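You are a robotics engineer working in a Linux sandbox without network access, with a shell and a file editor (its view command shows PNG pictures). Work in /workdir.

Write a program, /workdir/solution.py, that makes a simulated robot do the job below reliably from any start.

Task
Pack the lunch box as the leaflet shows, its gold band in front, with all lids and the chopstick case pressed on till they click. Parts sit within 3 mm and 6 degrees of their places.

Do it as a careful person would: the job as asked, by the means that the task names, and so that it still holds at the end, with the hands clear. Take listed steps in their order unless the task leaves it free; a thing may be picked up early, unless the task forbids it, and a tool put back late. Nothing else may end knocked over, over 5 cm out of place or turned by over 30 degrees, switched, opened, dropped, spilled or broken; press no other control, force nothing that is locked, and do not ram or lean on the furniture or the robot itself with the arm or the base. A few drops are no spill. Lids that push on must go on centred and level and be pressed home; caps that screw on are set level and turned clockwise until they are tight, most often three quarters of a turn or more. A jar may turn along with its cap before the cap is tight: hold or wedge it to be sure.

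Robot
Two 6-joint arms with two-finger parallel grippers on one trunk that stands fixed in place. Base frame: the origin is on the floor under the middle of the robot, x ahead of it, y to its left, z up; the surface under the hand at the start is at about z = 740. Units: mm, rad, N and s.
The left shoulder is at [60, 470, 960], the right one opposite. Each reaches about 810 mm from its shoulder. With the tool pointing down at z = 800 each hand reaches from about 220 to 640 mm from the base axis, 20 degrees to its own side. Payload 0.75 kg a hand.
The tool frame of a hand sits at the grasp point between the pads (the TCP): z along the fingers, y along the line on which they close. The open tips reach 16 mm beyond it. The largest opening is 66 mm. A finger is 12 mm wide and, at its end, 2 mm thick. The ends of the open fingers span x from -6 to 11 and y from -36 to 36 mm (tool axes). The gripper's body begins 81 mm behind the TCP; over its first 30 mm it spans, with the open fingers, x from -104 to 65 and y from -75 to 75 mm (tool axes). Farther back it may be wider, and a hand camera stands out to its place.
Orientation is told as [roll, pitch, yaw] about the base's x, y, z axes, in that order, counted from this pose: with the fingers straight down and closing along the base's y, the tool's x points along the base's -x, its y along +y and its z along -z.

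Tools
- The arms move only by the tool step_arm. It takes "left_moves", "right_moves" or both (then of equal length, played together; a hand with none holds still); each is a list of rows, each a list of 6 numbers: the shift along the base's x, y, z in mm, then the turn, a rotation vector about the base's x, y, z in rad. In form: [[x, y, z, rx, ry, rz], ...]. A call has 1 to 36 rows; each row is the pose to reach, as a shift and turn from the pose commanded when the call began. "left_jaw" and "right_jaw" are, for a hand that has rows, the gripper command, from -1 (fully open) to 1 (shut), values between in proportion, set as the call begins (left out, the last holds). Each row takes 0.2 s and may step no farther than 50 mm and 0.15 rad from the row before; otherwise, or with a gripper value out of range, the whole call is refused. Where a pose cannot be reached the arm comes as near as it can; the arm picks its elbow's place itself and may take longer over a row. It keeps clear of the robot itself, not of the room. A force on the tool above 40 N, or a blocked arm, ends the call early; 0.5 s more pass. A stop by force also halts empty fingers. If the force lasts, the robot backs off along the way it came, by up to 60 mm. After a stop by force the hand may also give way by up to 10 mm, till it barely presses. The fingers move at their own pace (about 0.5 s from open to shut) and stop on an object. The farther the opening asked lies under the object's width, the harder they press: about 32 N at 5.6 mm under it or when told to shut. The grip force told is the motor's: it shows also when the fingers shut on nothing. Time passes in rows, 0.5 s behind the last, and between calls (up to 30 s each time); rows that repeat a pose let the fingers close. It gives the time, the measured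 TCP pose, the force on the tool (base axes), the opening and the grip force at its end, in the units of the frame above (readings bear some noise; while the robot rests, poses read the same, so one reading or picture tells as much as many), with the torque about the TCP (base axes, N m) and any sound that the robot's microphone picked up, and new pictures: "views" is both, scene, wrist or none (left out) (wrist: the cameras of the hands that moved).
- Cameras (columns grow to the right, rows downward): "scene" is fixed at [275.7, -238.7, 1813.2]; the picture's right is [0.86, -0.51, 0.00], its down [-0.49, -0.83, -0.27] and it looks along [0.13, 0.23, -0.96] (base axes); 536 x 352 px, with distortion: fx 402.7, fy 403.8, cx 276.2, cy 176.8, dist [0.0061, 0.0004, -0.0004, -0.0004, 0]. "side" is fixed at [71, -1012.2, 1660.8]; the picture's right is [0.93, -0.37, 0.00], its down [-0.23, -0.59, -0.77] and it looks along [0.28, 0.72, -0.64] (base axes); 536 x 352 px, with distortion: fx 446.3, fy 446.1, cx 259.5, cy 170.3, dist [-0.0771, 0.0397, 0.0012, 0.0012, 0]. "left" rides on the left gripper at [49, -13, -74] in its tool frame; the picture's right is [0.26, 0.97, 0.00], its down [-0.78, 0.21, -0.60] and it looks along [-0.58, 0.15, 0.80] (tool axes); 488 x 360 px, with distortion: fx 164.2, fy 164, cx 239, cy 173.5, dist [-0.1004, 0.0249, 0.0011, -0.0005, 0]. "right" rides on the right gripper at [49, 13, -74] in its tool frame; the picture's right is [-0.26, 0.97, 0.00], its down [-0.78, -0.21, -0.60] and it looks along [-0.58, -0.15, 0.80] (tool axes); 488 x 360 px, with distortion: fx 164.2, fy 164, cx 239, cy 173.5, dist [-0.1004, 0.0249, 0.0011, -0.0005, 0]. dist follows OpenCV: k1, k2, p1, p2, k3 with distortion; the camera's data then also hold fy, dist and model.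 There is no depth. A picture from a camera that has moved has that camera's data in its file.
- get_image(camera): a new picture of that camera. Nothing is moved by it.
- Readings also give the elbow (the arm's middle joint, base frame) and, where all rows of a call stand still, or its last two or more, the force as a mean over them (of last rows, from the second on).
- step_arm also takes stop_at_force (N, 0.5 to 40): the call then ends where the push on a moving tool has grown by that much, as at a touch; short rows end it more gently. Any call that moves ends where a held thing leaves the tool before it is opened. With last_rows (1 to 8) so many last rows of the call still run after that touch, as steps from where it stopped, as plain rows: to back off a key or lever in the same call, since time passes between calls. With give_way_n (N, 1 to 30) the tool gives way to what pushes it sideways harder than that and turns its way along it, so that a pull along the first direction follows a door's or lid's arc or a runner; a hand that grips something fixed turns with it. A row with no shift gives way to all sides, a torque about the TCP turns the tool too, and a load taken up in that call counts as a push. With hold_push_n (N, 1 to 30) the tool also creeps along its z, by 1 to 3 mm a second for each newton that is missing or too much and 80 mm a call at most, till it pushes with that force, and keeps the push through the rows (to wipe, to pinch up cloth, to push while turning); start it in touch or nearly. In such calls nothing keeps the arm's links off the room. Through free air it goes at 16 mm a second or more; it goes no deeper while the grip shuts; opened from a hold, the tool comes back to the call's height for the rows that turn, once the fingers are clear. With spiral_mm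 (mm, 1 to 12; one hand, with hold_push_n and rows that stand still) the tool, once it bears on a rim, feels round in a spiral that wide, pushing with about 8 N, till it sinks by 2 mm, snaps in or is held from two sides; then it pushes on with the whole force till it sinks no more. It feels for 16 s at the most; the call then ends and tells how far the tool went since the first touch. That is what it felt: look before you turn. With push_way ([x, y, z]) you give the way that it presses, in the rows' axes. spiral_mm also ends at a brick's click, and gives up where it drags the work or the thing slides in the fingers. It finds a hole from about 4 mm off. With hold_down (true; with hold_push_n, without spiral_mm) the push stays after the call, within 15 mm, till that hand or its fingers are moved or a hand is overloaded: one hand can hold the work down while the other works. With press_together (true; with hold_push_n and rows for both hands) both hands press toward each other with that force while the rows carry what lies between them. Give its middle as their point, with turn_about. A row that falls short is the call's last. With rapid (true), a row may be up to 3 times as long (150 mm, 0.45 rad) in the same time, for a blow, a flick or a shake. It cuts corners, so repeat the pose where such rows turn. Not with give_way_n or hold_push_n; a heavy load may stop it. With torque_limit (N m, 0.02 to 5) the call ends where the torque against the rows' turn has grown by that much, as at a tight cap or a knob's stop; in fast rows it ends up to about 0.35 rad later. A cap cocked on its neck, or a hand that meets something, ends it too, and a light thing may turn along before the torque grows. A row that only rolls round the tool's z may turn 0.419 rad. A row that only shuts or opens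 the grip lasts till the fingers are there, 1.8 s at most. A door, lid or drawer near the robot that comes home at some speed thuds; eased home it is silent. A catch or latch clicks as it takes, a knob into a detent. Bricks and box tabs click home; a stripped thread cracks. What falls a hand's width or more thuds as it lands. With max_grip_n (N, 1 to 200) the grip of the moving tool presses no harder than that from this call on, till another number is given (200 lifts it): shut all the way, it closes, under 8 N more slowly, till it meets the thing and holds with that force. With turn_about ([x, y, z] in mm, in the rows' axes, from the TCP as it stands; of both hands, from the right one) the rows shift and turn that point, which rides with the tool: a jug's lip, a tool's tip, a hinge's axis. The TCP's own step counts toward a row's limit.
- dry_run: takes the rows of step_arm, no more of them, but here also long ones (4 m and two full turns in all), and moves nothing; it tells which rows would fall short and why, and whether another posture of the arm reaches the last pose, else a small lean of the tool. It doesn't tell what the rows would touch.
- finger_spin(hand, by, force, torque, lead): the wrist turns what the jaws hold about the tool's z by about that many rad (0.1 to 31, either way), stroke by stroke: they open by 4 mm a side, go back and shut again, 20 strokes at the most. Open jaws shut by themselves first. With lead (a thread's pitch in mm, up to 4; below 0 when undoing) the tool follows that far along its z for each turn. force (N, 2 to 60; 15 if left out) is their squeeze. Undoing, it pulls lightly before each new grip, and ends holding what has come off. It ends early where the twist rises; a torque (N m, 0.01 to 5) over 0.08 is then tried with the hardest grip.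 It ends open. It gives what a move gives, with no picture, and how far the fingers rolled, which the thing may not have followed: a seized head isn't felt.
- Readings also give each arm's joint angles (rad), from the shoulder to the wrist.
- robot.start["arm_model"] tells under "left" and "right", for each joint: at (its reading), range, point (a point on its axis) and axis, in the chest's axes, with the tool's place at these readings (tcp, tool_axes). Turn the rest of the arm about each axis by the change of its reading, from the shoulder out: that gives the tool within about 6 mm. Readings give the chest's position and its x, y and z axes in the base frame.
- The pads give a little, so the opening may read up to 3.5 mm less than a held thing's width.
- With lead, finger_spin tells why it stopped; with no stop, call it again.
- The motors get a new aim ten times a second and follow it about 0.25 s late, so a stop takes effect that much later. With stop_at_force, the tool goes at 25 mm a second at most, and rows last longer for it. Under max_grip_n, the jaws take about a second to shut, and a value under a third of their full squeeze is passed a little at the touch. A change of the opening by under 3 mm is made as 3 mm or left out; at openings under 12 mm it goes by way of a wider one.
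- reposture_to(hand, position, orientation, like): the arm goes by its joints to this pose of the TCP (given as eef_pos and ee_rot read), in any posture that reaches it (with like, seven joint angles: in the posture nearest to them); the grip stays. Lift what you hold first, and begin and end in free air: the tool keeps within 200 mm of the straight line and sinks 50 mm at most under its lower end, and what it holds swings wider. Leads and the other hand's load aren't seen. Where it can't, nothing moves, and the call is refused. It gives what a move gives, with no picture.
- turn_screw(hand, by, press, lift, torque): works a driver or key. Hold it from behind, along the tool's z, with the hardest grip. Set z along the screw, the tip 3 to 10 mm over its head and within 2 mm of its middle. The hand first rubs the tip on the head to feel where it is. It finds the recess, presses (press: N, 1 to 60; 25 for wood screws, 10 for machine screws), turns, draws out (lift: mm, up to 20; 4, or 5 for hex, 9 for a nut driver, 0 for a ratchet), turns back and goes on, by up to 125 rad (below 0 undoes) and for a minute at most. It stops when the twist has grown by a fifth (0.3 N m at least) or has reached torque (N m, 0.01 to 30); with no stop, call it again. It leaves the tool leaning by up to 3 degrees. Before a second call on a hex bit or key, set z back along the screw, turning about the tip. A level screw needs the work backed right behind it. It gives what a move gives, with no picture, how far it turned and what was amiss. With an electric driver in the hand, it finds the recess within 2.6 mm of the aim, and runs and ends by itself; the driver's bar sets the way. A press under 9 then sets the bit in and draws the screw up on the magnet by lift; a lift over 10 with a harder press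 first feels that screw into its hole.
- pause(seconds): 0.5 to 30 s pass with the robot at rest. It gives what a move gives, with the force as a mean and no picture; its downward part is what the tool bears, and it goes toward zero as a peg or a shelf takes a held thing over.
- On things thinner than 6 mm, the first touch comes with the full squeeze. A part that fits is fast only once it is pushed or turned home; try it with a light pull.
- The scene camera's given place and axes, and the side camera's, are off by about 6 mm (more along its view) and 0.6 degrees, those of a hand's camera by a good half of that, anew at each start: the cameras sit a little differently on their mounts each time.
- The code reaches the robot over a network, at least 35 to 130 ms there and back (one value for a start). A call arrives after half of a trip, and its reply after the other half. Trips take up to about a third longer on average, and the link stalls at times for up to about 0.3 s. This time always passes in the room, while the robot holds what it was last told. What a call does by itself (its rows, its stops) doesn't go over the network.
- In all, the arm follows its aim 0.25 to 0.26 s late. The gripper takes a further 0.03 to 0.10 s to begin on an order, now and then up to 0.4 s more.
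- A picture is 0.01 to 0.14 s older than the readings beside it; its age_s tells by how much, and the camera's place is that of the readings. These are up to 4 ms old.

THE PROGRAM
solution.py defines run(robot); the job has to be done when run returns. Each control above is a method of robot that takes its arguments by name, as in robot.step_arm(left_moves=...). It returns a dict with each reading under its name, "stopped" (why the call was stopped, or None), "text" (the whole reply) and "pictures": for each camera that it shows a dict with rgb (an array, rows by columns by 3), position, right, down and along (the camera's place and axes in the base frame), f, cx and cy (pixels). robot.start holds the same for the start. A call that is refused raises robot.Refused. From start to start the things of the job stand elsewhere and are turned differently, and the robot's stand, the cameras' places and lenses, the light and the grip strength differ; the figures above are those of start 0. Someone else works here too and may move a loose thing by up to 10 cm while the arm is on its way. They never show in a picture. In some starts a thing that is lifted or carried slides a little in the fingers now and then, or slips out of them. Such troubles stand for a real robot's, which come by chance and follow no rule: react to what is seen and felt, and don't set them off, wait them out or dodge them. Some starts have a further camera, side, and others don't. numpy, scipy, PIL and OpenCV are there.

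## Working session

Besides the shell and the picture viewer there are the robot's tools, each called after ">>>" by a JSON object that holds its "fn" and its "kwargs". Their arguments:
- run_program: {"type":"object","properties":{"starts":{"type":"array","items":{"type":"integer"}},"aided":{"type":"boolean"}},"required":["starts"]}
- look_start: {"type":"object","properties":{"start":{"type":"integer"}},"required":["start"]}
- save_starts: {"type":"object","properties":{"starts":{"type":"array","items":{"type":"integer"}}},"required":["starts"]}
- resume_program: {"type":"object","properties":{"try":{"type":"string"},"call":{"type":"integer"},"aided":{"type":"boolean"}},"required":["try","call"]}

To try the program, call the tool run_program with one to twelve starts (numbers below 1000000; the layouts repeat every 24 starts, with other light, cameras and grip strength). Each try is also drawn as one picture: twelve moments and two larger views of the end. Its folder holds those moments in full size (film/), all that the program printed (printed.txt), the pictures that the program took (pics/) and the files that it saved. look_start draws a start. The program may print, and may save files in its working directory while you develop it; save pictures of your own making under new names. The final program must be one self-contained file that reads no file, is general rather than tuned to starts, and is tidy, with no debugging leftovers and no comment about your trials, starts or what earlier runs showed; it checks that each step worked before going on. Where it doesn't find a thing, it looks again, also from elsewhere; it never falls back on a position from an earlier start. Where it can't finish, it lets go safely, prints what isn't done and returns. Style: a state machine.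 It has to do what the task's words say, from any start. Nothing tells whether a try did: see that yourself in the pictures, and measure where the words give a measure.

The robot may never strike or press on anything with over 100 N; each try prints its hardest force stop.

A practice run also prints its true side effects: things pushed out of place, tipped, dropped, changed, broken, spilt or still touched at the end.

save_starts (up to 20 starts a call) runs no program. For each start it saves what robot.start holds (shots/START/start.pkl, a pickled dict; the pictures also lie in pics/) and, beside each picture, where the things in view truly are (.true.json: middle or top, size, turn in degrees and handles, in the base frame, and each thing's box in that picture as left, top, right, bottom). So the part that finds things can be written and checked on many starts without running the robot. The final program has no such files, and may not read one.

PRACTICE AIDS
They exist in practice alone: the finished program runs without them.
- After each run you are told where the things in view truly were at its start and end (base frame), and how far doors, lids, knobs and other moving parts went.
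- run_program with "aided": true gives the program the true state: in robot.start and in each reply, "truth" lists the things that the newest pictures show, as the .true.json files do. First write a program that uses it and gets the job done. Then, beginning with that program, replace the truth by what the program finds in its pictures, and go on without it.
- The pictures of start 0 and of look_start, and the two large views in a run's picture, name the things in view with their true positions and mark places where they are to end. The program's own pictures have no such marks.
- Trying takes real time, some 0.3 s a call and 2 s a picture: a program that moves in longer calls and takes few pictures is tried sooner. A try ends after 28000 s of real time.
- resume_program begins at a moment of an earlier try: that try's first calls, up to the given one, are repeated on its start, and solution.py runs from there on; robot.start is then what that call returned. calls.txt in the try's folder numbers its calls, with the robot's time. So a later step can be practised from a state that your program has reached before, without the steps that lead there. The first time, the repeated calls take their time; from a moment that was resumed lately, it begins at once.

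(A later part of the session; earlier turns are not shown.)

View /workdir/runs/049_start214/film.png

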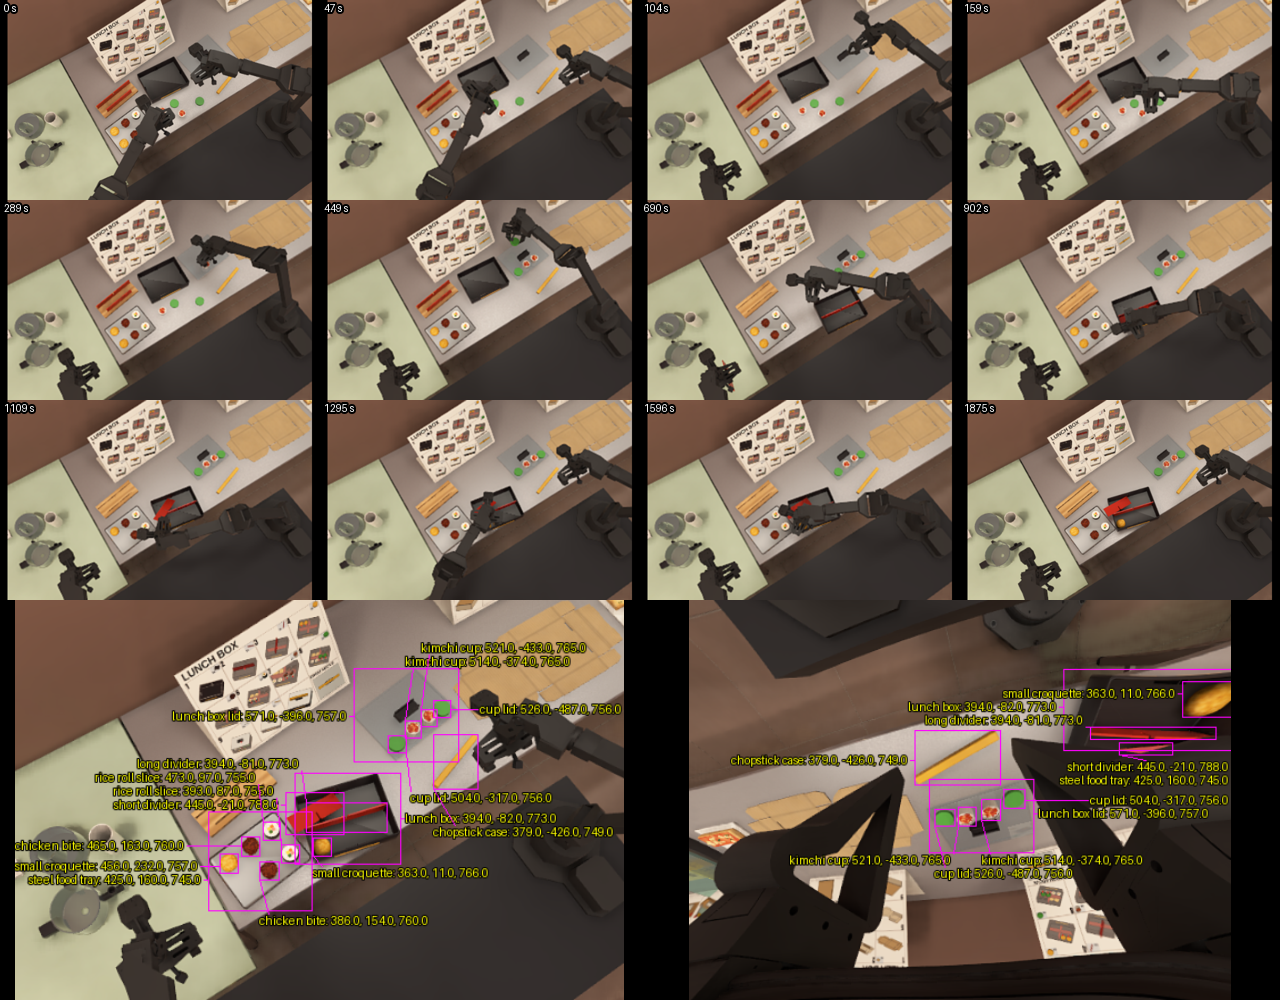

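```bash
cd /workdir; grep -v "KEY" runs/049_start214/dbg.txt | cut -c1-170 | sed -n '150,330p' | grep -v "nudge\|fits"
```

```text
[262 508s] station error [-1.7 -0.1 -0.2]
[262 508s] STATE level_box 
[265 512s] box right [-0.9  0.8 -0.2 -0.1] 0.98 63 16.9
[269 520s]   sink 2.0 [-1.9  0.7 -2.5] [0.3, 0.9, 4.2] 0.0
[270 521s]   sink 4.0 [-2.1  0.7 -4.5] [1.3, 0.9, 3.6] 0.0
[271 522s]   sink 6.0 [-2.2  0.4 -5.3] [-2.4, -1.9, 7.0] 0.0
[272 523s]   sink 8.0 [-2.1  0.5 -5.4] [-3.6, -4.1, 13.2] 0.0
[272 523s] level right -0.38 [ 339.7 -150.6  744. ]
[278 538s] box left [ 1.2 -1.6 -0.7  0.3] 0.96 76 62.7
[282 545s]   sink 2.0 [ 0.4  1.4 -5. ] [3.3, -5.8, 1.4] 0.0
[283 546s]   sink 4.0 [ 0.7  1.6 -6.3] [4.3, -7.0, 6.0] 0.0
[284 547s]   sink 6.0 [ 0.9  1.5 -6.3] [3.6, -7.2, 7.2] 0.0
[285 548s]   sink 8.0 [ 0.9  1.5 -6.4] [2.5, -5.2, 9.7] 0.0
[285 548s] level left -1.39 [350.7 -40.3 744. ]
[287 552s] STATE next_step 
[287 552s] STATE approach long divider
[287 552s]   short False 342.7749879511242 0.2824614291505667
[287 552s] plan left 7.6 [50.  0. 35.] 20.0 True
[290 557s] part long divider left [-1.  -1.4 -0.   0.6] 0.91 138
[293 565s] part long divider left [ 4.9 -0.8 -0.  -0.4] 0.88 127
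[293 565s] STATE take long divider
[296 568s] part long divider left [ 3.7 -0.3 -0.1  0.1] 0.95 128
[303 580s] gripped 2.3 28.4 [ 0.3 -0.4 -3.7 -1.2  0.2 -0.1]
[305 584s] STATE carry long divider
[309 591s] held [ 4.6 -0.  -3.3 -0.  -6.   0. ] (0.97, 37) 2.3
[309 591s] box left [-1.3  0.1 -0.  -0.4] 0.97 29 0.0
[313 597s] held [ 0.1  0.  -0.1  0.  -0.4  0. ] (1.0, 38) 2.3
[313 597s] box left [ 0.3 -0.   0.  -0. ] 0.96 24 0.0
[315 601s] over [-0.2 -0.5  0.   0.1  0.1  0.1]
[315 601s] STATE slot_in long divider
[325 617s]   rock 3.2 0.0 1.8
[326 620s]   rock -1.5 2.1 1.4
[327 622s]   rock 0.6 1.0 2.3
[328 625s]   rock -1.3 1.5 1.6
[330 626s] held [ 0.4 -0.  -0.5 -0.  -0.8  0.1] (0.82, 31) 2.3
[331 627s]   sink 4.0 [-2.   1.2 -7.3] [-2.7, 3.9, 2.0] 2.3
[332 628s]   sink 8.0 [ -1.    0.8 -10.5] [1.5, -0.9, 4.0] 2.3
[333 629s]   sink 12.0 [ -0.7   0.9 -13.5] [1.8, -0.4, 3.0] 2.3
[334 630s]   sink 16.0 [ -0.8   0.5 -18. ] [1.1, -0.4, 2.4] 2.3
[335 631s]   sink 20.0 [ -0.8   0.9 -21.1] [1.2, -1.9, 2.0] 2.3
[336 632s]   sink 24.0 [ -1.9   1.2 -25.4] [-2.1, 3.1, 3.2] 2.3
[337 633s]   sink 28.0 [ -2.    1.  -29.6] [-0.3, 0.9, 2.7] 2.3
[337 633s] down [-0.9  2.3  3.4  0.3  0.1  0.5] 2.7
[342 641s] STATE inspect long divider
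[347 649s] box left [-0.2  2.1 -0.1 -0. ] 0.89 51 3.5
[347 649s] part long divider left [-1.7 -1.5  0.1  0.7] 0.98 126
[347 649s] box left [0.  1.  0.4 0.4] 0.94 75 25.9
[347 649s] part long divider left [-1.7 -0.7  0.  -0.7] 0.93 168
[347 649s] spots long divider [ 1.6 -0.7] [ 2.5 -0.6]
[347 649s] PLACED long divider [ 2.  -0.6  0. ] 180.0 False None
[347 649s] STATE next_step long divider
[347 649s] STATE approach short divider
[347 649s]   short False 301.51244142427447 1.2877332238619539
[347 649s] plan left 8.0 [50.  0. 35.] 20.0 True
[350 654s] part short divider left [-0.3 -0.8 -0.   0.3] 0.98 121
[353 659s] part short divider left [-1.1  1.5 -0.   0.3] 0.76 86
[353 659s] STATE take short divider
[356 662s] part short divider left [-0.8 -0.2  0.  -0.2] 0.83 91
[360 670s] gripped 2.3 27.9 [-0.5  0.7  0.1 -0.1  0.5  0.1]
[362 674s] STATE carry short divider
[366 682s] held [ 13.2  -0.3 -21.   -0.3 -34.2   0. ] (0.97, 32) 2.3
[366 682s] box left [-0.2 -2.3  0.  -0.3] 0.05 1 0.0
[366 682s] STATE search_goal short divider
[370 691s] box right [ 1.  13.  -0.   2.5] 0.02 2 0.0
[370 691s] STATE put_back short divider
[376 709s]   sink 1.5 [-1.4  2.4 -1.5] [-5.8, 1.8, 2.9] 2.3
[377 710s]   sink 3.0 [-1.4  2.7 -2.1] [-9.4, 3.6, 5.6] 2.3
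[378 711s]   sink 4.5 [-0.8  2.8 -3. ] [-6.5, 3.2, 5.2] 2.3
[379 712s]   sink 6.0 [-0.9  3.  -3.9] [-6.5, 2.9, 6.3] 2.3
[380 713s]   sink 7.5 [-0.5  2.7 -4.1] [-7.9, 2.9, 7.6] 2.3
[381 714s]   sink 9.0 [-0.   2.3 -4.3] [-6.2, 2.3, 8.4] 2.3
[385 720s] STATE next_step short divider
[385 720s] STATE approach short divider
[385 720s]   short False 416.51469402323954 0.30814360511816563
[385 720s] plan left 6.4 [50.  0. 35.] 20.0 True
[388 726s] part short divider left [-2.3  3.1 -0.  -0.7] 0.99 130
[391 730s] part short divider left [-1.8 -0.9 -0.   0.7] 0.81 91
[391 730s] STATE take short divider
[394 733s] part short divider left [-1.8 -0.2  0.1  0.1] 0.79 86
[401 747s] gripped 2.6 27.5 [ 0.6  0.  -2.3  0.2  0.   0.2]
[403 750s] STATE carry short divider
[407 758s] held [ 0.5 -0.4 -0.  -0.1 -2.1 -0. ] (0.55, 16) 2.6
[407 758s] box left [-1.2  0.2 -0.  -0.6] 0.92 24 0.0
[411 764s] held [ 0.5 -0.1 -0.4 -0.  -1.1 -0. ] (0.76, 22) 2.6
[411 764s] box left [ 0.3 -0.   0.   0.1] 0.94 17 0.0
[415 773s] over [ 0.3  0.8  1.5  0.1  0.4 -0.2]
[415 773s] STATE slot_in short divider
[426 792s]   rock 1.9 0.0 1.8
[427 794s]   rock 0.6 1.4 4.9
[428 797s]   rock -3.8 1.8 2.5
[429 799s]   rock -5.5 -0.3 1.0
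[431 800s] held [ 0.1  0.  -0.1  0.1 -1.3 -0. ] (0.59, 17) 2.6
[432 802s]   sink 4.0 [-5.5  0.2 -6. ] [-1.8, 4.9, 2.5] 2.6
[433 802s]   sink 8.0 [-4.5 -0.1 -8.9] [0.6, -1.3, 3.3] 2.6
[434 804s]   sink 12.0 [ -3.7  -0.  -12.8] [-1.9, 1.8, 2.6] 2.6
[435 805s]   sink 16.0 [ -2.6  -0.2 -15.6] [0.4, -2.3, 2.8] 2.6
[436 806s]   sink 20.0 [ -2.6  -0.2 -19.1] [1.4, -1.9, 4.0] 2.6
[437 807s]   sink 24.0 [ -2.5  -0.3 -22.7] [1.3, -2.8, 4.0] 2.6
[438 808s]   sink 28.0 [ -2.6  -0.3 -27.3] [-0.1, -1.5, 3.2] 2.6
[439 809s]   sink 32.0 [ -3.3  -0.1 -30.9] [-2.0, 3.4, 4.0] 2.6
[439 809s] down [-1.9  1.3  0.3  0.8 -0.6 -0.3] 4.0
[444 817s] STATE inspect short divider
[449 822s] box left [-0.5  0.1 -0.  -0.2] 0.76 13 0.0
[449 822s] box left [-1.5 -3.4  0.  -0.4] 0.88 35 0.3
[449 822s] part short divider left [-5.5  3.5 -0.1 -0.2] 0.9 121
[449 822s] spots short divider [-2.9  2.7]
[449 822s] PLACED short divider [2.7 2.9 0. ] 0.1 False None
[449 822s] STATE next_step short divider
[449 822s] STATE approach croquette
[449 822s] STATE clear_way croquette
[449 822s] STATE fetch_box 
[454 840s] box right [0. 0. 0. 0.] 0.0 0 0.0
[457 847s] box right [1.8 6.5 0.  0.1] 0.78 40 9.6
[461 860s] wall 3.8
[471 882s] box right [-0.9  1.9 -0.   1.3] 0.04 3 1.3
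[471 882s] station error [-26.6 -62.5 -55.7]
[471 882s] STATE clear_way 
[471 882s] STATE fetch_box 
[475 888s] box right [0.5 0.4 0.  0.6] 0.93 25 11.2
[479 896s] wall 3.8
[488 915s] box right [-2.5 -5.1 -0.1 -4.2] 0.97 92 37.6
[488 915s] station error [-2.5 -5.1 -2.4]
[488 915s] STATE level_box 
[488 915s] STATE next_step 
[488 915s] STATE approach croquette
[488 915s]   short False 235.01435097385948 0.26394528099078407
[488 915s] plan left 2.6 [ 0.   0.  13.5] 0.0 False
[492 923s] part croquette left [ 0.7 -0.2  0.1  0. ] 1.0 57
[492 923s] part croquette left [ 0.1  0.3  0.  -0. ] 1.0 56
[492 923s] part chicken bite left [-0.3  0.6 -0.   0. ] 1.0 55
[492 923s] part rice roll left [ 1.4 -2.3  0.  -0. ] 0.96 43
[495 926s] part croquette left [-0.3 -0.2  0.2  0. ] 0.96 55
[498 932s] part croquette left [-0.4  0.3  0.1  0. ] 1.0 56
[498 932s]   skin croquette [-0.4 -0.4  0.1  0.  -0. ] 0.98
[498 932s] STATE take croquette
[501 934s] part croquette left [-0.2  0.1  0.2 -0. ] 1.0 56
[501 934s]   skin croquette [ 0.  -0.1  0.1  0.  -0. ] 0.98
[506 946s] gripped 41.5 3.5 [-0.3  0.3  0.4  0.1  0.1  0.2]
[508 950s] STATE carry croquette
[512 956s]   skin croquette [-0.5  0.1 -0.1 -0.1 -0.6] 0.93
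[512 956s] held [-0.5  0.1 -0.1  0.   0.  -0.2] skin 41.5
[512 956s] box left [-0.4 -0.7 -0.  -0. ] 0.89 39 8.0
[516 962s]   skin croquette [ 0.  -0.  -0.2 -0.1 -0.7] 0.93
[516 962s] held [ 0.  -0.  -0.1  0.  -0.  -0.4] skin 41.5
[516 962s] box left [ 0.  -0.6  0.2  0.1] 0.97 36 6.3
[519 969s] over [ 0.7  0.2 -0.1 -0.1  0.2  0.4]
[519 969s] STATE set_down croquette
[520 972s] STATE ease_in croquette
[520 972s] down [-3.9 -2.9  6.7  0.1  0.2 -0.7] 11.2
[524 979s] STATE inspect croquette
[526 980s] part croquette left [-10.5   0.3   0.1   0. ] 0.79 44
[526 980s]   skin croquette [-4.2 -5.5 14.3 -0.   0. ] 0.17
[526 980s]   skin croquette [-4.  -5.4 13.4 -0.   0. ] 0.16
```

```bash
cd /workdir; cat src/i_job.py | sed -n 1,430p
```

```text
# ---------------------------------------------------------------- the job

SURVEY = {"left": ((300, 80), (330, 290), (560, 250)), "right": ((300, -130), (300, -380), (540, -330))}


def is_bare(view, spot):
    """Whether the view shows no part at this spot of the tray."""
    pixels = view.project(spot + lathe((5, 0), (12, 0)))
    return (sample(view.colours().max(0), pixels).min() > 0.25
            and all(sample(colour(view), pixels).mean() < 0.15 for colour in (is_yellow, is_kimchi, is_brown, is_green)))


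def flaw_of(part, off, slack):
    """What is amiss with a part that has this pose in its place's frame, if anything.

    slack is how far a small part may be off: less than is allowed, since measuring has its errors too.
    """
    kind = part.kind
    if kind.snaps and not part.clicked:
        return "is not clicked home"
    shift = abs(off[0][1]) if kind.slots else length(off[0][:2])
    turned = 0.0 if kind in (CUP, CUP_LID) else abs(wrap(yaw_of(off), 2 * np.pi if kind.edible else np.pi))
    if shift > (slack if kind.round else 3.0) or turned > 0.05 + slack / 80:
        return f"is {shift:.1f} mm and {np.degrees(turned):.0f} degrees off its place"
    return None


class Job:
    """The state machine: each state is a method that gives the next."""

    def __init__(self, robot):
        self.robot = robot
        self.arms = [Arm(robot, "left"), Arm(robot, "right")]
        self.arm = self.arms[0]                     # the one at work
        self.scene = self.station = None
        self.part = self.plan = None                # the part in work, and how it is moved
        self.lie = self.seat = None                 # that move's start and goal, in the frames that they go with
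        self.box_ready = self.goal_checked = self.taken = False
        self.slides = self.stops = self.reviews = 0

    def run(self):
        state = self.survey
        state = getattr(self, 'resume', state) #dbg
        while state is not None:
            say('STATE', state.__name__, self.part.kind.name if self.part else '') #dbg
            remember(self, state) #dbg
            try:
                state = state()
            except Stopped:
                state = self.recover
            except (Failed, self.robot.Refused) as failure:
                print(f"Giving up: {failure}.")
                say('FAILED', failure) #dbg
                state = self.finish

    @property
    def start(self):
        """The pose from which the part in work is taken, as that part was last seen."""
        return compose(self.part.pose, self.lie)

    @property
    def goal(self):
        """The pose in which it is put down, as the box or the part under it was last seen."""
        return compose(self.plan.base.pose if self.plan.base else self.scene.box, self.seat)

    @property
    def held_point(self):
        """The held part's origin, in the tool's axes."""
        return inverse(self.plan.grip)[0]

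    def flaw(self, part, slack):
        return flaw_of(part, compose(inverse(self.scene.place_of(part)), part.pose), slack)

    # ---- moving

    def use(self, arm):
        """Get the other hand out of this one's way."""
        for other in self.arms:
            if other is not arm and distance(other.pose, rest_pose(other)) > 20:
                self.arm = other
                travel(other, rest_pose(other))
        self.arm = arm

    def above(self, tool, grip=None, room=10.0):
        """A tool pose raised till the hand, and the part that it has by this grip, clear all that stands about."""
        lowest = apply(tool, hand_points(OPEN))[:, 2].min()
        if grip is not None:
            lowest = min(lowest, apply(compose(tool, inverse(grip)), block(self.part.kind.size))[:, 2].min())
            lowest -= self.part.place[0][2] * self.part.clicked
        return raised(tool, self.scene.top([self.part]) + room - lowest)

    def nearest_first(self, point):
        """The arms, with an empty hand before a full one and otherwise the nearer first."""
        return sorted(self.arms, key=lambda arm: (arm.shut, length(point - arm.shoulder)))

    def holding(self):
        """Whether the part that has been taken is still between the fingers."""
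        return self.taken and self.plan.holds

    def close_on(self, plan, pose, force):
        """Shut a plan's hand on the part that has this pose, and note where the pads have it; tells whether they do."""
        arm, closing = plan.arm, plan.grip[1][:, 1]
        arm.grip(0, force, rows=9)
        say('gripped', arm.width, arm.reply[arm.side + '_grip_force'], difference(arm.pose, compose(pose, plan.grip)) * [1, 1, 1, 100, 100, 100]) #dbg
        off = apply(inverse(pose), apply(arm.pose, PAD)) - apply(plan.grip, PAD)
        plan.grip = plan.grip[0] + off - (off @ closing) * closing, plan.grip[1]
        arm.clicked = False
        return plan.holds

    def let_go(self, width):
        """Open the fingers to this width, and draw the hand straight up."""
        arm = self.arm
        tool, self.taken = arm.pose, False
        arm.grip(width, rows=4)
        arm.move(raised(tool, 22), pace=7)
        arm.move(self.above(tool, room=25.0), pace=20)
        arm.grip(OPEN)

    def drag(self, grip, path):
        """Pinch a wall from above, slide its owner through these poses and let go; tells whether there was a wall."""
        arm, tools = self.arm, [compose(pose, grip) for pose in path]
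        arm.settle(raised(tools[0], 30), within=2.0)
        arm.move(tools[0], pace=10)
        arm.grip(0, rows=5)
        held = arm.width > 0.7
        say('wall', arm.width) #dbg
        if held:
            arm.move(*tools[1:], pace=14)
            arm.move(nudged(tools[-1], np.clip(difference(tools[-1], arm.pose), -8, 8) * [1, 1, 0, 0, 0, 1]), pace=5)
        self.let_go(18)
        return held

    def touch(self, arm, spots, clear):
        """Correct the heights read by touching one of these spots that a look shows clear; tells whether one was."""
        self.use(arm)
        for spot in sorted(spots, key=lambda point: length(point - arm.shoulder)):
            toward = arm.shoulder - spot
            turns = [hand_turn(np.arctan2(toward[1], toward[0]), lean) for lean in np.arange(0, 0.45, 0.05)]
            pose = next((pose for pose in ((spot - tool @ TIP, tool) for tool in turns) if arm.margin(raised(pose, 70)) > 3), None)
            if pose is None:
                continue
            travel(arm, raised(pose, 62))
            if not clear(arm.look(), spot):
                say('not clear', spot) #dbg
                continue
            arm.grip(0)
            arm.settle(raised(pose, 50), within=2.0)
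            arm.move(raised(pose, 5), pace=7)
            arm.sink(11, 7.0, step=2.0)
            gap = apply(arm.pose, TIP + [[5, 0, 0], [-5, 0, 0]])[:, 2].min() - spot[2]
            say('level', arm.side, round(gap, 2), spot) #dbg
            if abs(gap) < 5:
                arm.level(spot, gap)
            arm.move(raised(pose, 70))
            arm.grip(OPEN)
            return True
        return False

    # ---- looking

    def look_over(self, arm, point, height=300.0, roll=0.0, back=30.0):
        self.use(arm)
        travel(arm, view_pose(arm, point, height, back, roll=roll))
        return arm.look()

    def look_close(self, arm, part):
        """A view from straight above a part, as near as the hand can safely come."""
        self.use(arm)
        travel(arm, self.above(view_pose(arm, part.pose[0], 160.0), room=14.0))
        return arm.look()

    def look_across(self, arm):
        """A view from over the box's middle, with its length across the picture."""
        box = self.scene.box
        toward = arm.shoulder - box[0]
        roll = wrap(yaw_of(box) + np.pi / 2 - np.arctan2(toward[1], toward[0]), np.pi)
        return self.look_over(arm, box[0], 260.0, roll, back=0.0)

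    def look_round(self, point, scale):
        """Views of a point from all round, at this many times the nearest distance."""
        arm, views = self.nearest_first(point)[0], []
        self.use(arm)
        for height, back, across in scale * ALL_ROUND:
            pose = view_pose(arm, point, point[2] - TABLE + height, back, across)
            travel(arm, max(pose, self.above(pose, room=30.0), key=lambda pose: pose[0][2]))
            views.append(arm.look())
        return views

    def see_box(self, view, spread=4.0, least=0.65):
        """Follow the box in this view; tells whether it is seen about where it was."""
        fit = fit_box(view, self.scene.box, [spread, spread, 0.4, 0.002, 0.002, spread / 150])
        say('box', view.arm.side, difference(fit.pose, self.scene.box)[[0, 1, 2, 5]] * [1, 1, 1, 100], round(fit.support, 2), fit.count, round(np.linalg.eigvalsh(fit.information[:2, :2])[0], 1)) #dbg
        if fit.support < least or fit.count < 16 or distance(fit.pose, self.scene.box) > 2 * spread + 3:
            return False
        self.scene.move_box(flat_pose(*fit.pose[0][:2], TABLE, yaw_of(fit.pose)))
        return True

    def see_part(self, part, view, spread=4.0, least=0.6):
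        """Follow a part in this view, by its skin or else its outline; tells whether it is seen about where it was."""
        fit = fit_part(part.kind, [view], part.pose, (spread, 0.5, 0.003, spread / 100),
                       neighbours=self.scene.twins(part, part.pose))
        say('part', part.kind.name, view.arm.side, difference(fit.pose, part.pose)[[0, 1, 2, 5]] * [1, 1, 1, 100], round(fit.support, 2), fit.count) #dbg
        least = 0.4 if part.kind.slots else least       # a divider's side mirrors what is beside it
        clear = min(fit.count / 15, fit.support / least) >= max(1 - 0.3 * part.overlooked, 0.3)
        pose = fit_skins(part, view, part.pose) or (fit.pose if clear else None)
        if pose is not None:
            self.scene.put(part, upright(part.kind, pose, part.pose[0][2]))
        return pose is not None

    def see_start(self, view, spread, least=0.6):
        """Follow the part that is to be taken, and the box if it lies in that; tells whether the plan still suits."""
        before = self.part.pose
        if self.scene.is_in_box(self.part):
            self.see_box(view, spread)
        return self.see_part(self.part, view, spread, least) and swivel(self.part.pose, before) < 0.15

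    def see_contents(self, parts, views):
        """Measure parts against the box, as the mean over the views that show both; gives those that any does."""
        scene, spots = self.scene, {}
        for view in views:
            for part in parts if self.see_box(view, 3.0) else ():
                if self.see_part(part, view, 3.0, least=0.5):
                    spots.setdefault(part, []).append(apply(inverse(scene.box), part.pose[0]))
        for part, seen in spots.items():
            say('spots', part.kind.name, *(s[:2] - (part.base or part).place[0][:2] for s in seen)) #dbg
            scene.put(part, (apply(scene.box, np.mean(seen, 0)), part.pose[1]))
        return list(spots)

    def see_neighbours(self, view):
        """Make sure of the small parts round the one in work; tells whether they all still stand where they stood."""
        for other in self.scene.parts:
            before = other.pose
            if (other.kind.round and other is not self.part and not self.scene.is_in_box(other)
                    and other.astray is None and distance(before, self.part.pose) < 160
                    and view.shows(view.project(apply(before, other.kind.corners))).mean() > 0.8
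                    and not self.see_part(other, view, least=0.4)):
                self.find_part(other)
                if distance(other.pose, before) > 6:
                    return False
        return True

    def see_held(self, view):
        """Measure the grip on the part in work, and leave that part out of the view."""
        plan, part, kind = self.plan, self.part, self.part.kind
        expected = compose(view.tool, inverse(plan.grip))
        if part.astray is None:
            pose = fit_skins(part, view, expected, held=True)
        else:
            pose = refit_body(kind, view, expected, 3.0, 0.12)
        match = 'skin' #dbg
        if pose is None:
            twins = self.scene.twins(part, expected) if kind is CUP_LID else ()
            fit = fit_held(kind, view, expected, apply(plan.grip, PAD), twins)
            pose = fit.pose if fit.support > 0.5 and fit.count >= 12 else expected
            match = round(fit.support, 2), fit.count #dbg
        say('held', difference(compose(inverse(expected), pose), flat_pose(0, 0, 0)) * [1, 1, 1, 100, 100, 100], match, view.width) #dbg
        plan.grip = compose(inverse(pose), view.tool)
        view.hide(apply(pose, block(CLIP if kind is BOX_LID else kind.size)), view.hidden)

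    def see_goal(self, view, spread):
        """Follow what the held part is to go in or on; tells whether that is seen about where it was."""
        base = self.plan.base
        if base is self.scene.lid:
            return self.see_part(base, view, spread)
        if beyond(self.goal[0], self.scene.box, BOX) > 0:
            return True
        seen = self.see_box(view, spread, 0.3 if self.part.kind is BOX_LID else 0.65)
        return (base is not None and self.see_part(base, view, 1.5 if seen else spread)) or seen

    def find_box(self):
        """Look for the box from above, with one hand and then with the other; once it is shut, for its lid."""
        lid = self.scene.lid
        if lid.clicked:
            if self.see_part(lid, self.look_across(self.nearest_first(lid.pose[0])[0]), least=0.5) or self.find_part(lid):
                return
            raise Failed("the shut box is not found again")
        for arm, roll in itertools.product(self.nearest_first(self.scene.box[0]), (0.0, 0.8)):
            view = self.look_over(arm, self.scene.box[0], 330.0, roll * arm.sign)
            if self.see_box(view):
                return
            guess = search_box(view, self.scene.box[0][:2] - 300, self.scene.box[0][:2] + 300)
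            if guess is not None:
                fit = fit_box(view, aligned(guess, self.scene.box), [15, 15, 1, 0.003, 0.003, 0.1], (16, 10, 6, 4, 2.5))
                if fit.support > 0.65:
                    self.scene.move_box(flat_pose(*fit.pose[0][:2], TABLE, yaw_of(fit.pose)))
                    return
        raise Failed("the lunch box is not found again")

    def find_part(self, part):
        """Look for a part round where it was, then all over the table; tells whether it stands anywhere."""
        views = []
        near = [(self.nearest_first(part.pose[0])[0], part.pose[0], 150.0)]
        far = [(arm, np.r_[spot, TABLE], 600.0) for arm in self.arms for spot in SURVEY[arm.side]]
        for (arm, spot, span), roll in itertools.product(near + far, (0.0, 1.2, -1.2)):
            views = views[-8:] + [self.look_over(arm, spot, 260.0, roll)]
            low, high = np.maximum(part.pose[0][:2] - span, WORK_LOW), np.minimum(part.pose[0][:2] + span, WORK_HIGH)
            pose = self.scene.locate(part, views, low, high)
            if pose is not None:
                part.overlooked += distance(pose, part.pose) < 7
                self.scene.put(part, (pose[0], part.pose[1]) if part.kind.round else aligned(pose, part.pose))
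                return True
        part.astray = part.pose[0]
        return False

    def find_fallen(self, part):
        """The pose of a part that may lie any way up: round where it went astray, or else anywhere on the table."""
        kind, best = part.kind, (0.45, None)
        for spot in (part.astray[:2],) + SURVEY["left"] + SURVEY["right"]:
            views = self.look_round(np.r_[spot, TABLE + 15], 1.5)
            worth, pose = locate_fallen(self.scene, part, views, np.array(spot), 220.0)
            say('fallen?', round(worth, 2), pose and (pose[0], pose[1][:, 2])) #dbg
            if worth > 0.35:
                middle = apply(pose, middle_of(kind))
                views = self.look_round(middle, 1.0 if kind.round else 1.5)
                closer = locate_fallen(self.scene, part, views, middle[:2], max(kind.patch[:2]) / 2 + 45)
                say('FALLEN', kind.name, round(closer[0], 2), closer[1] and (closer[1][0], round(np.degrees(np.arccos(closer[1][1][2, 2]))))) #dbg
                best = max(best, closer, key=lambda option: option[0])
            if best[0] > 0.6:
                break
        if best[1] is None:
            raise Failed(f"the {kind.name} is not found again")
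        return best[1]

    # ---- states: getting ready

    def survey(self):
        """Calibrate the arms, and find all the parts."""
        for self.arm in self.arms:
            self.arm.restart()
            travel(self.arm, rest_pose(self.arm))
        box, views = calibrate_arms(self.arms)
        extra['cal'] = [(a.offset, a.mount, a.base) for a in self.arms]; extra['box'] = box #dbg
        scene = None
        for height, roll, back in ((340.0, 0.0, 30.0), (280.0, 1.0, 110.0), (240.0, -1.0, -30.0)):
            views += [self.look_over(arm, np.r_[spot, TABLE], height, roll, back)
                      for arm in self.arms for spot in SURVEY[arm.side]]
            scene = scene or Scene(box, views)
            if scene.find_all(views):
                self.scene = scene
                return self.level_tray
        raise Failed("not all parts are found")

    def level_tray(self):
        tray = self.scene.tray
        self.touch(self.nearest_first(tray[0])[0], apply(tray, [[-34, 0, 4], [34, 0, 4]]), is_bare)
        return self.shift_tray if tray_is_in_the_way(self.scene, self.arms) else self.choose_station

    def shift_tray(self):
        """Draw the tray a little aside by its rim, and find its foods again."""
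        scene = self.scene
        arm = self.nearest_first(scene.tray[0])[0]
        grip = min((pinching((1.5 - TRAY[0] / 2, 0, 10), yaw, 0) for yaw in (np.pi / 2, -np.pi / 2)),
                   key=lambda grip: strain(arm, compose(scene.tray, grip)))
        self.use(arm)
        arm.grip(24)
        travel(arm, raised(compose(scene.tray, grip), 45))
        if self.drag(grip, [scene.tray, compose(scene.tray, flat_pose(-TRAY_SHIFT, 0, 0))]):
            scene.slide_tray(TRAY_SHIFT)
        view = self.look_over(arm, scene.tray[0], 280.0)
        for part in scene.of(CROQUETTE, CHICKEN, RICE):
            if not self.see_part(part, view):
                self.find_part(part)
        scene.place_supports()
        return self.choose_station

    def choose_station(self):
        self.station = plan_station(self.scene, self.arms)[1]
        if self.station is None:
            raise Failed("there is no room for the box within reach of both hands")
        return self.clear_way

    def clear_way(self):
        """Park the cups and their lids that stand where the box has to go."""
        path = plan_slide(self.scene, self.station)
        self.part = next((part for part in self.scene.of(CUP, CUP_LID) if part.pose[0][2] < TABLE + 2
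                          and min(beyond(part.pose[0], box, BOX) for box in path) < 48), None)
        return self.approach if self.part else self.fetch_box

    def fetch_box(self):
        """Slide the box toward its station, held by a wall."""
        scene = self.scene
        self.slides += 1
        path = plan_slide(scene, self.station)
        arm, grip, count = plan_drag(scene, self.arms, path)
        if self.slides > 8 or arm is None:
            raise Failed("the box cannot be brought within reach")
        self.use(arm)
        arm.grip(30)
        before = scene.box
        travel(arm, raised(compose(scene.box, grip), 45))
        if not self.see_box(arm.look()):
            self.find_box()
        if distance(scene.box, before) > 8 or swivel(scene.box, before) > 0.06:
            arm.grip(OPEN)
            return self.clear_way
        self.use(arm)
        travel(arm, raised(compose(scene.box, grip), 45), height=0.0)
        if self.drag(grip, [scene.box] + path[:count]):
            scene.move_box(path[count - 1])
        self.find_box()
        say('station error', difference(scene.box, self.station)[[0, 1, 5]] * [1, 1, 57]) #dbg
        there = distance(scene.box, self.station) < 4 + 2 * self.slides and swivel(scene.box, self.station) < 0.07
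        return self.level_box if there else self.clear_way

    def level_box(self):
        """Touch the floor of the empty box with each hand."""
        scene = self.scene
        for arm in () if scene.parts[0].packed else sorted(self.arms, key=lambda arm: arm is not self.arm):
            spots = apply(scene.box, [[x, y, WALL] for x in (-55, 55) for y in (-30, 30)])
            if not self.touch(arm, spots, lambda view, spot: self.see_box(view)):
                self.find_box()
                if distance(scene.box, self.station) > 20:
                    return self.clear_way
        self.box_ready = True
        return self.next_step

    # ---- states: one part after the other

    def next_step(self):
        if not self.box_ready:
            return self.clear_way if self.station else self.choose_station
        last, self.part = self.part, next((part for part in self.scene.parts if not part.packed), None)
        if self.part is self.scene.lid and last is not self.part and self.reviews < 3:
            return self.review
        return self.approach if self.part else self.finish

    def review(self):
        """Look into the box once more before it is shut; what no longer sits in its place is packed anew."""
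        self.reviews += 1
        self.find_box()
```

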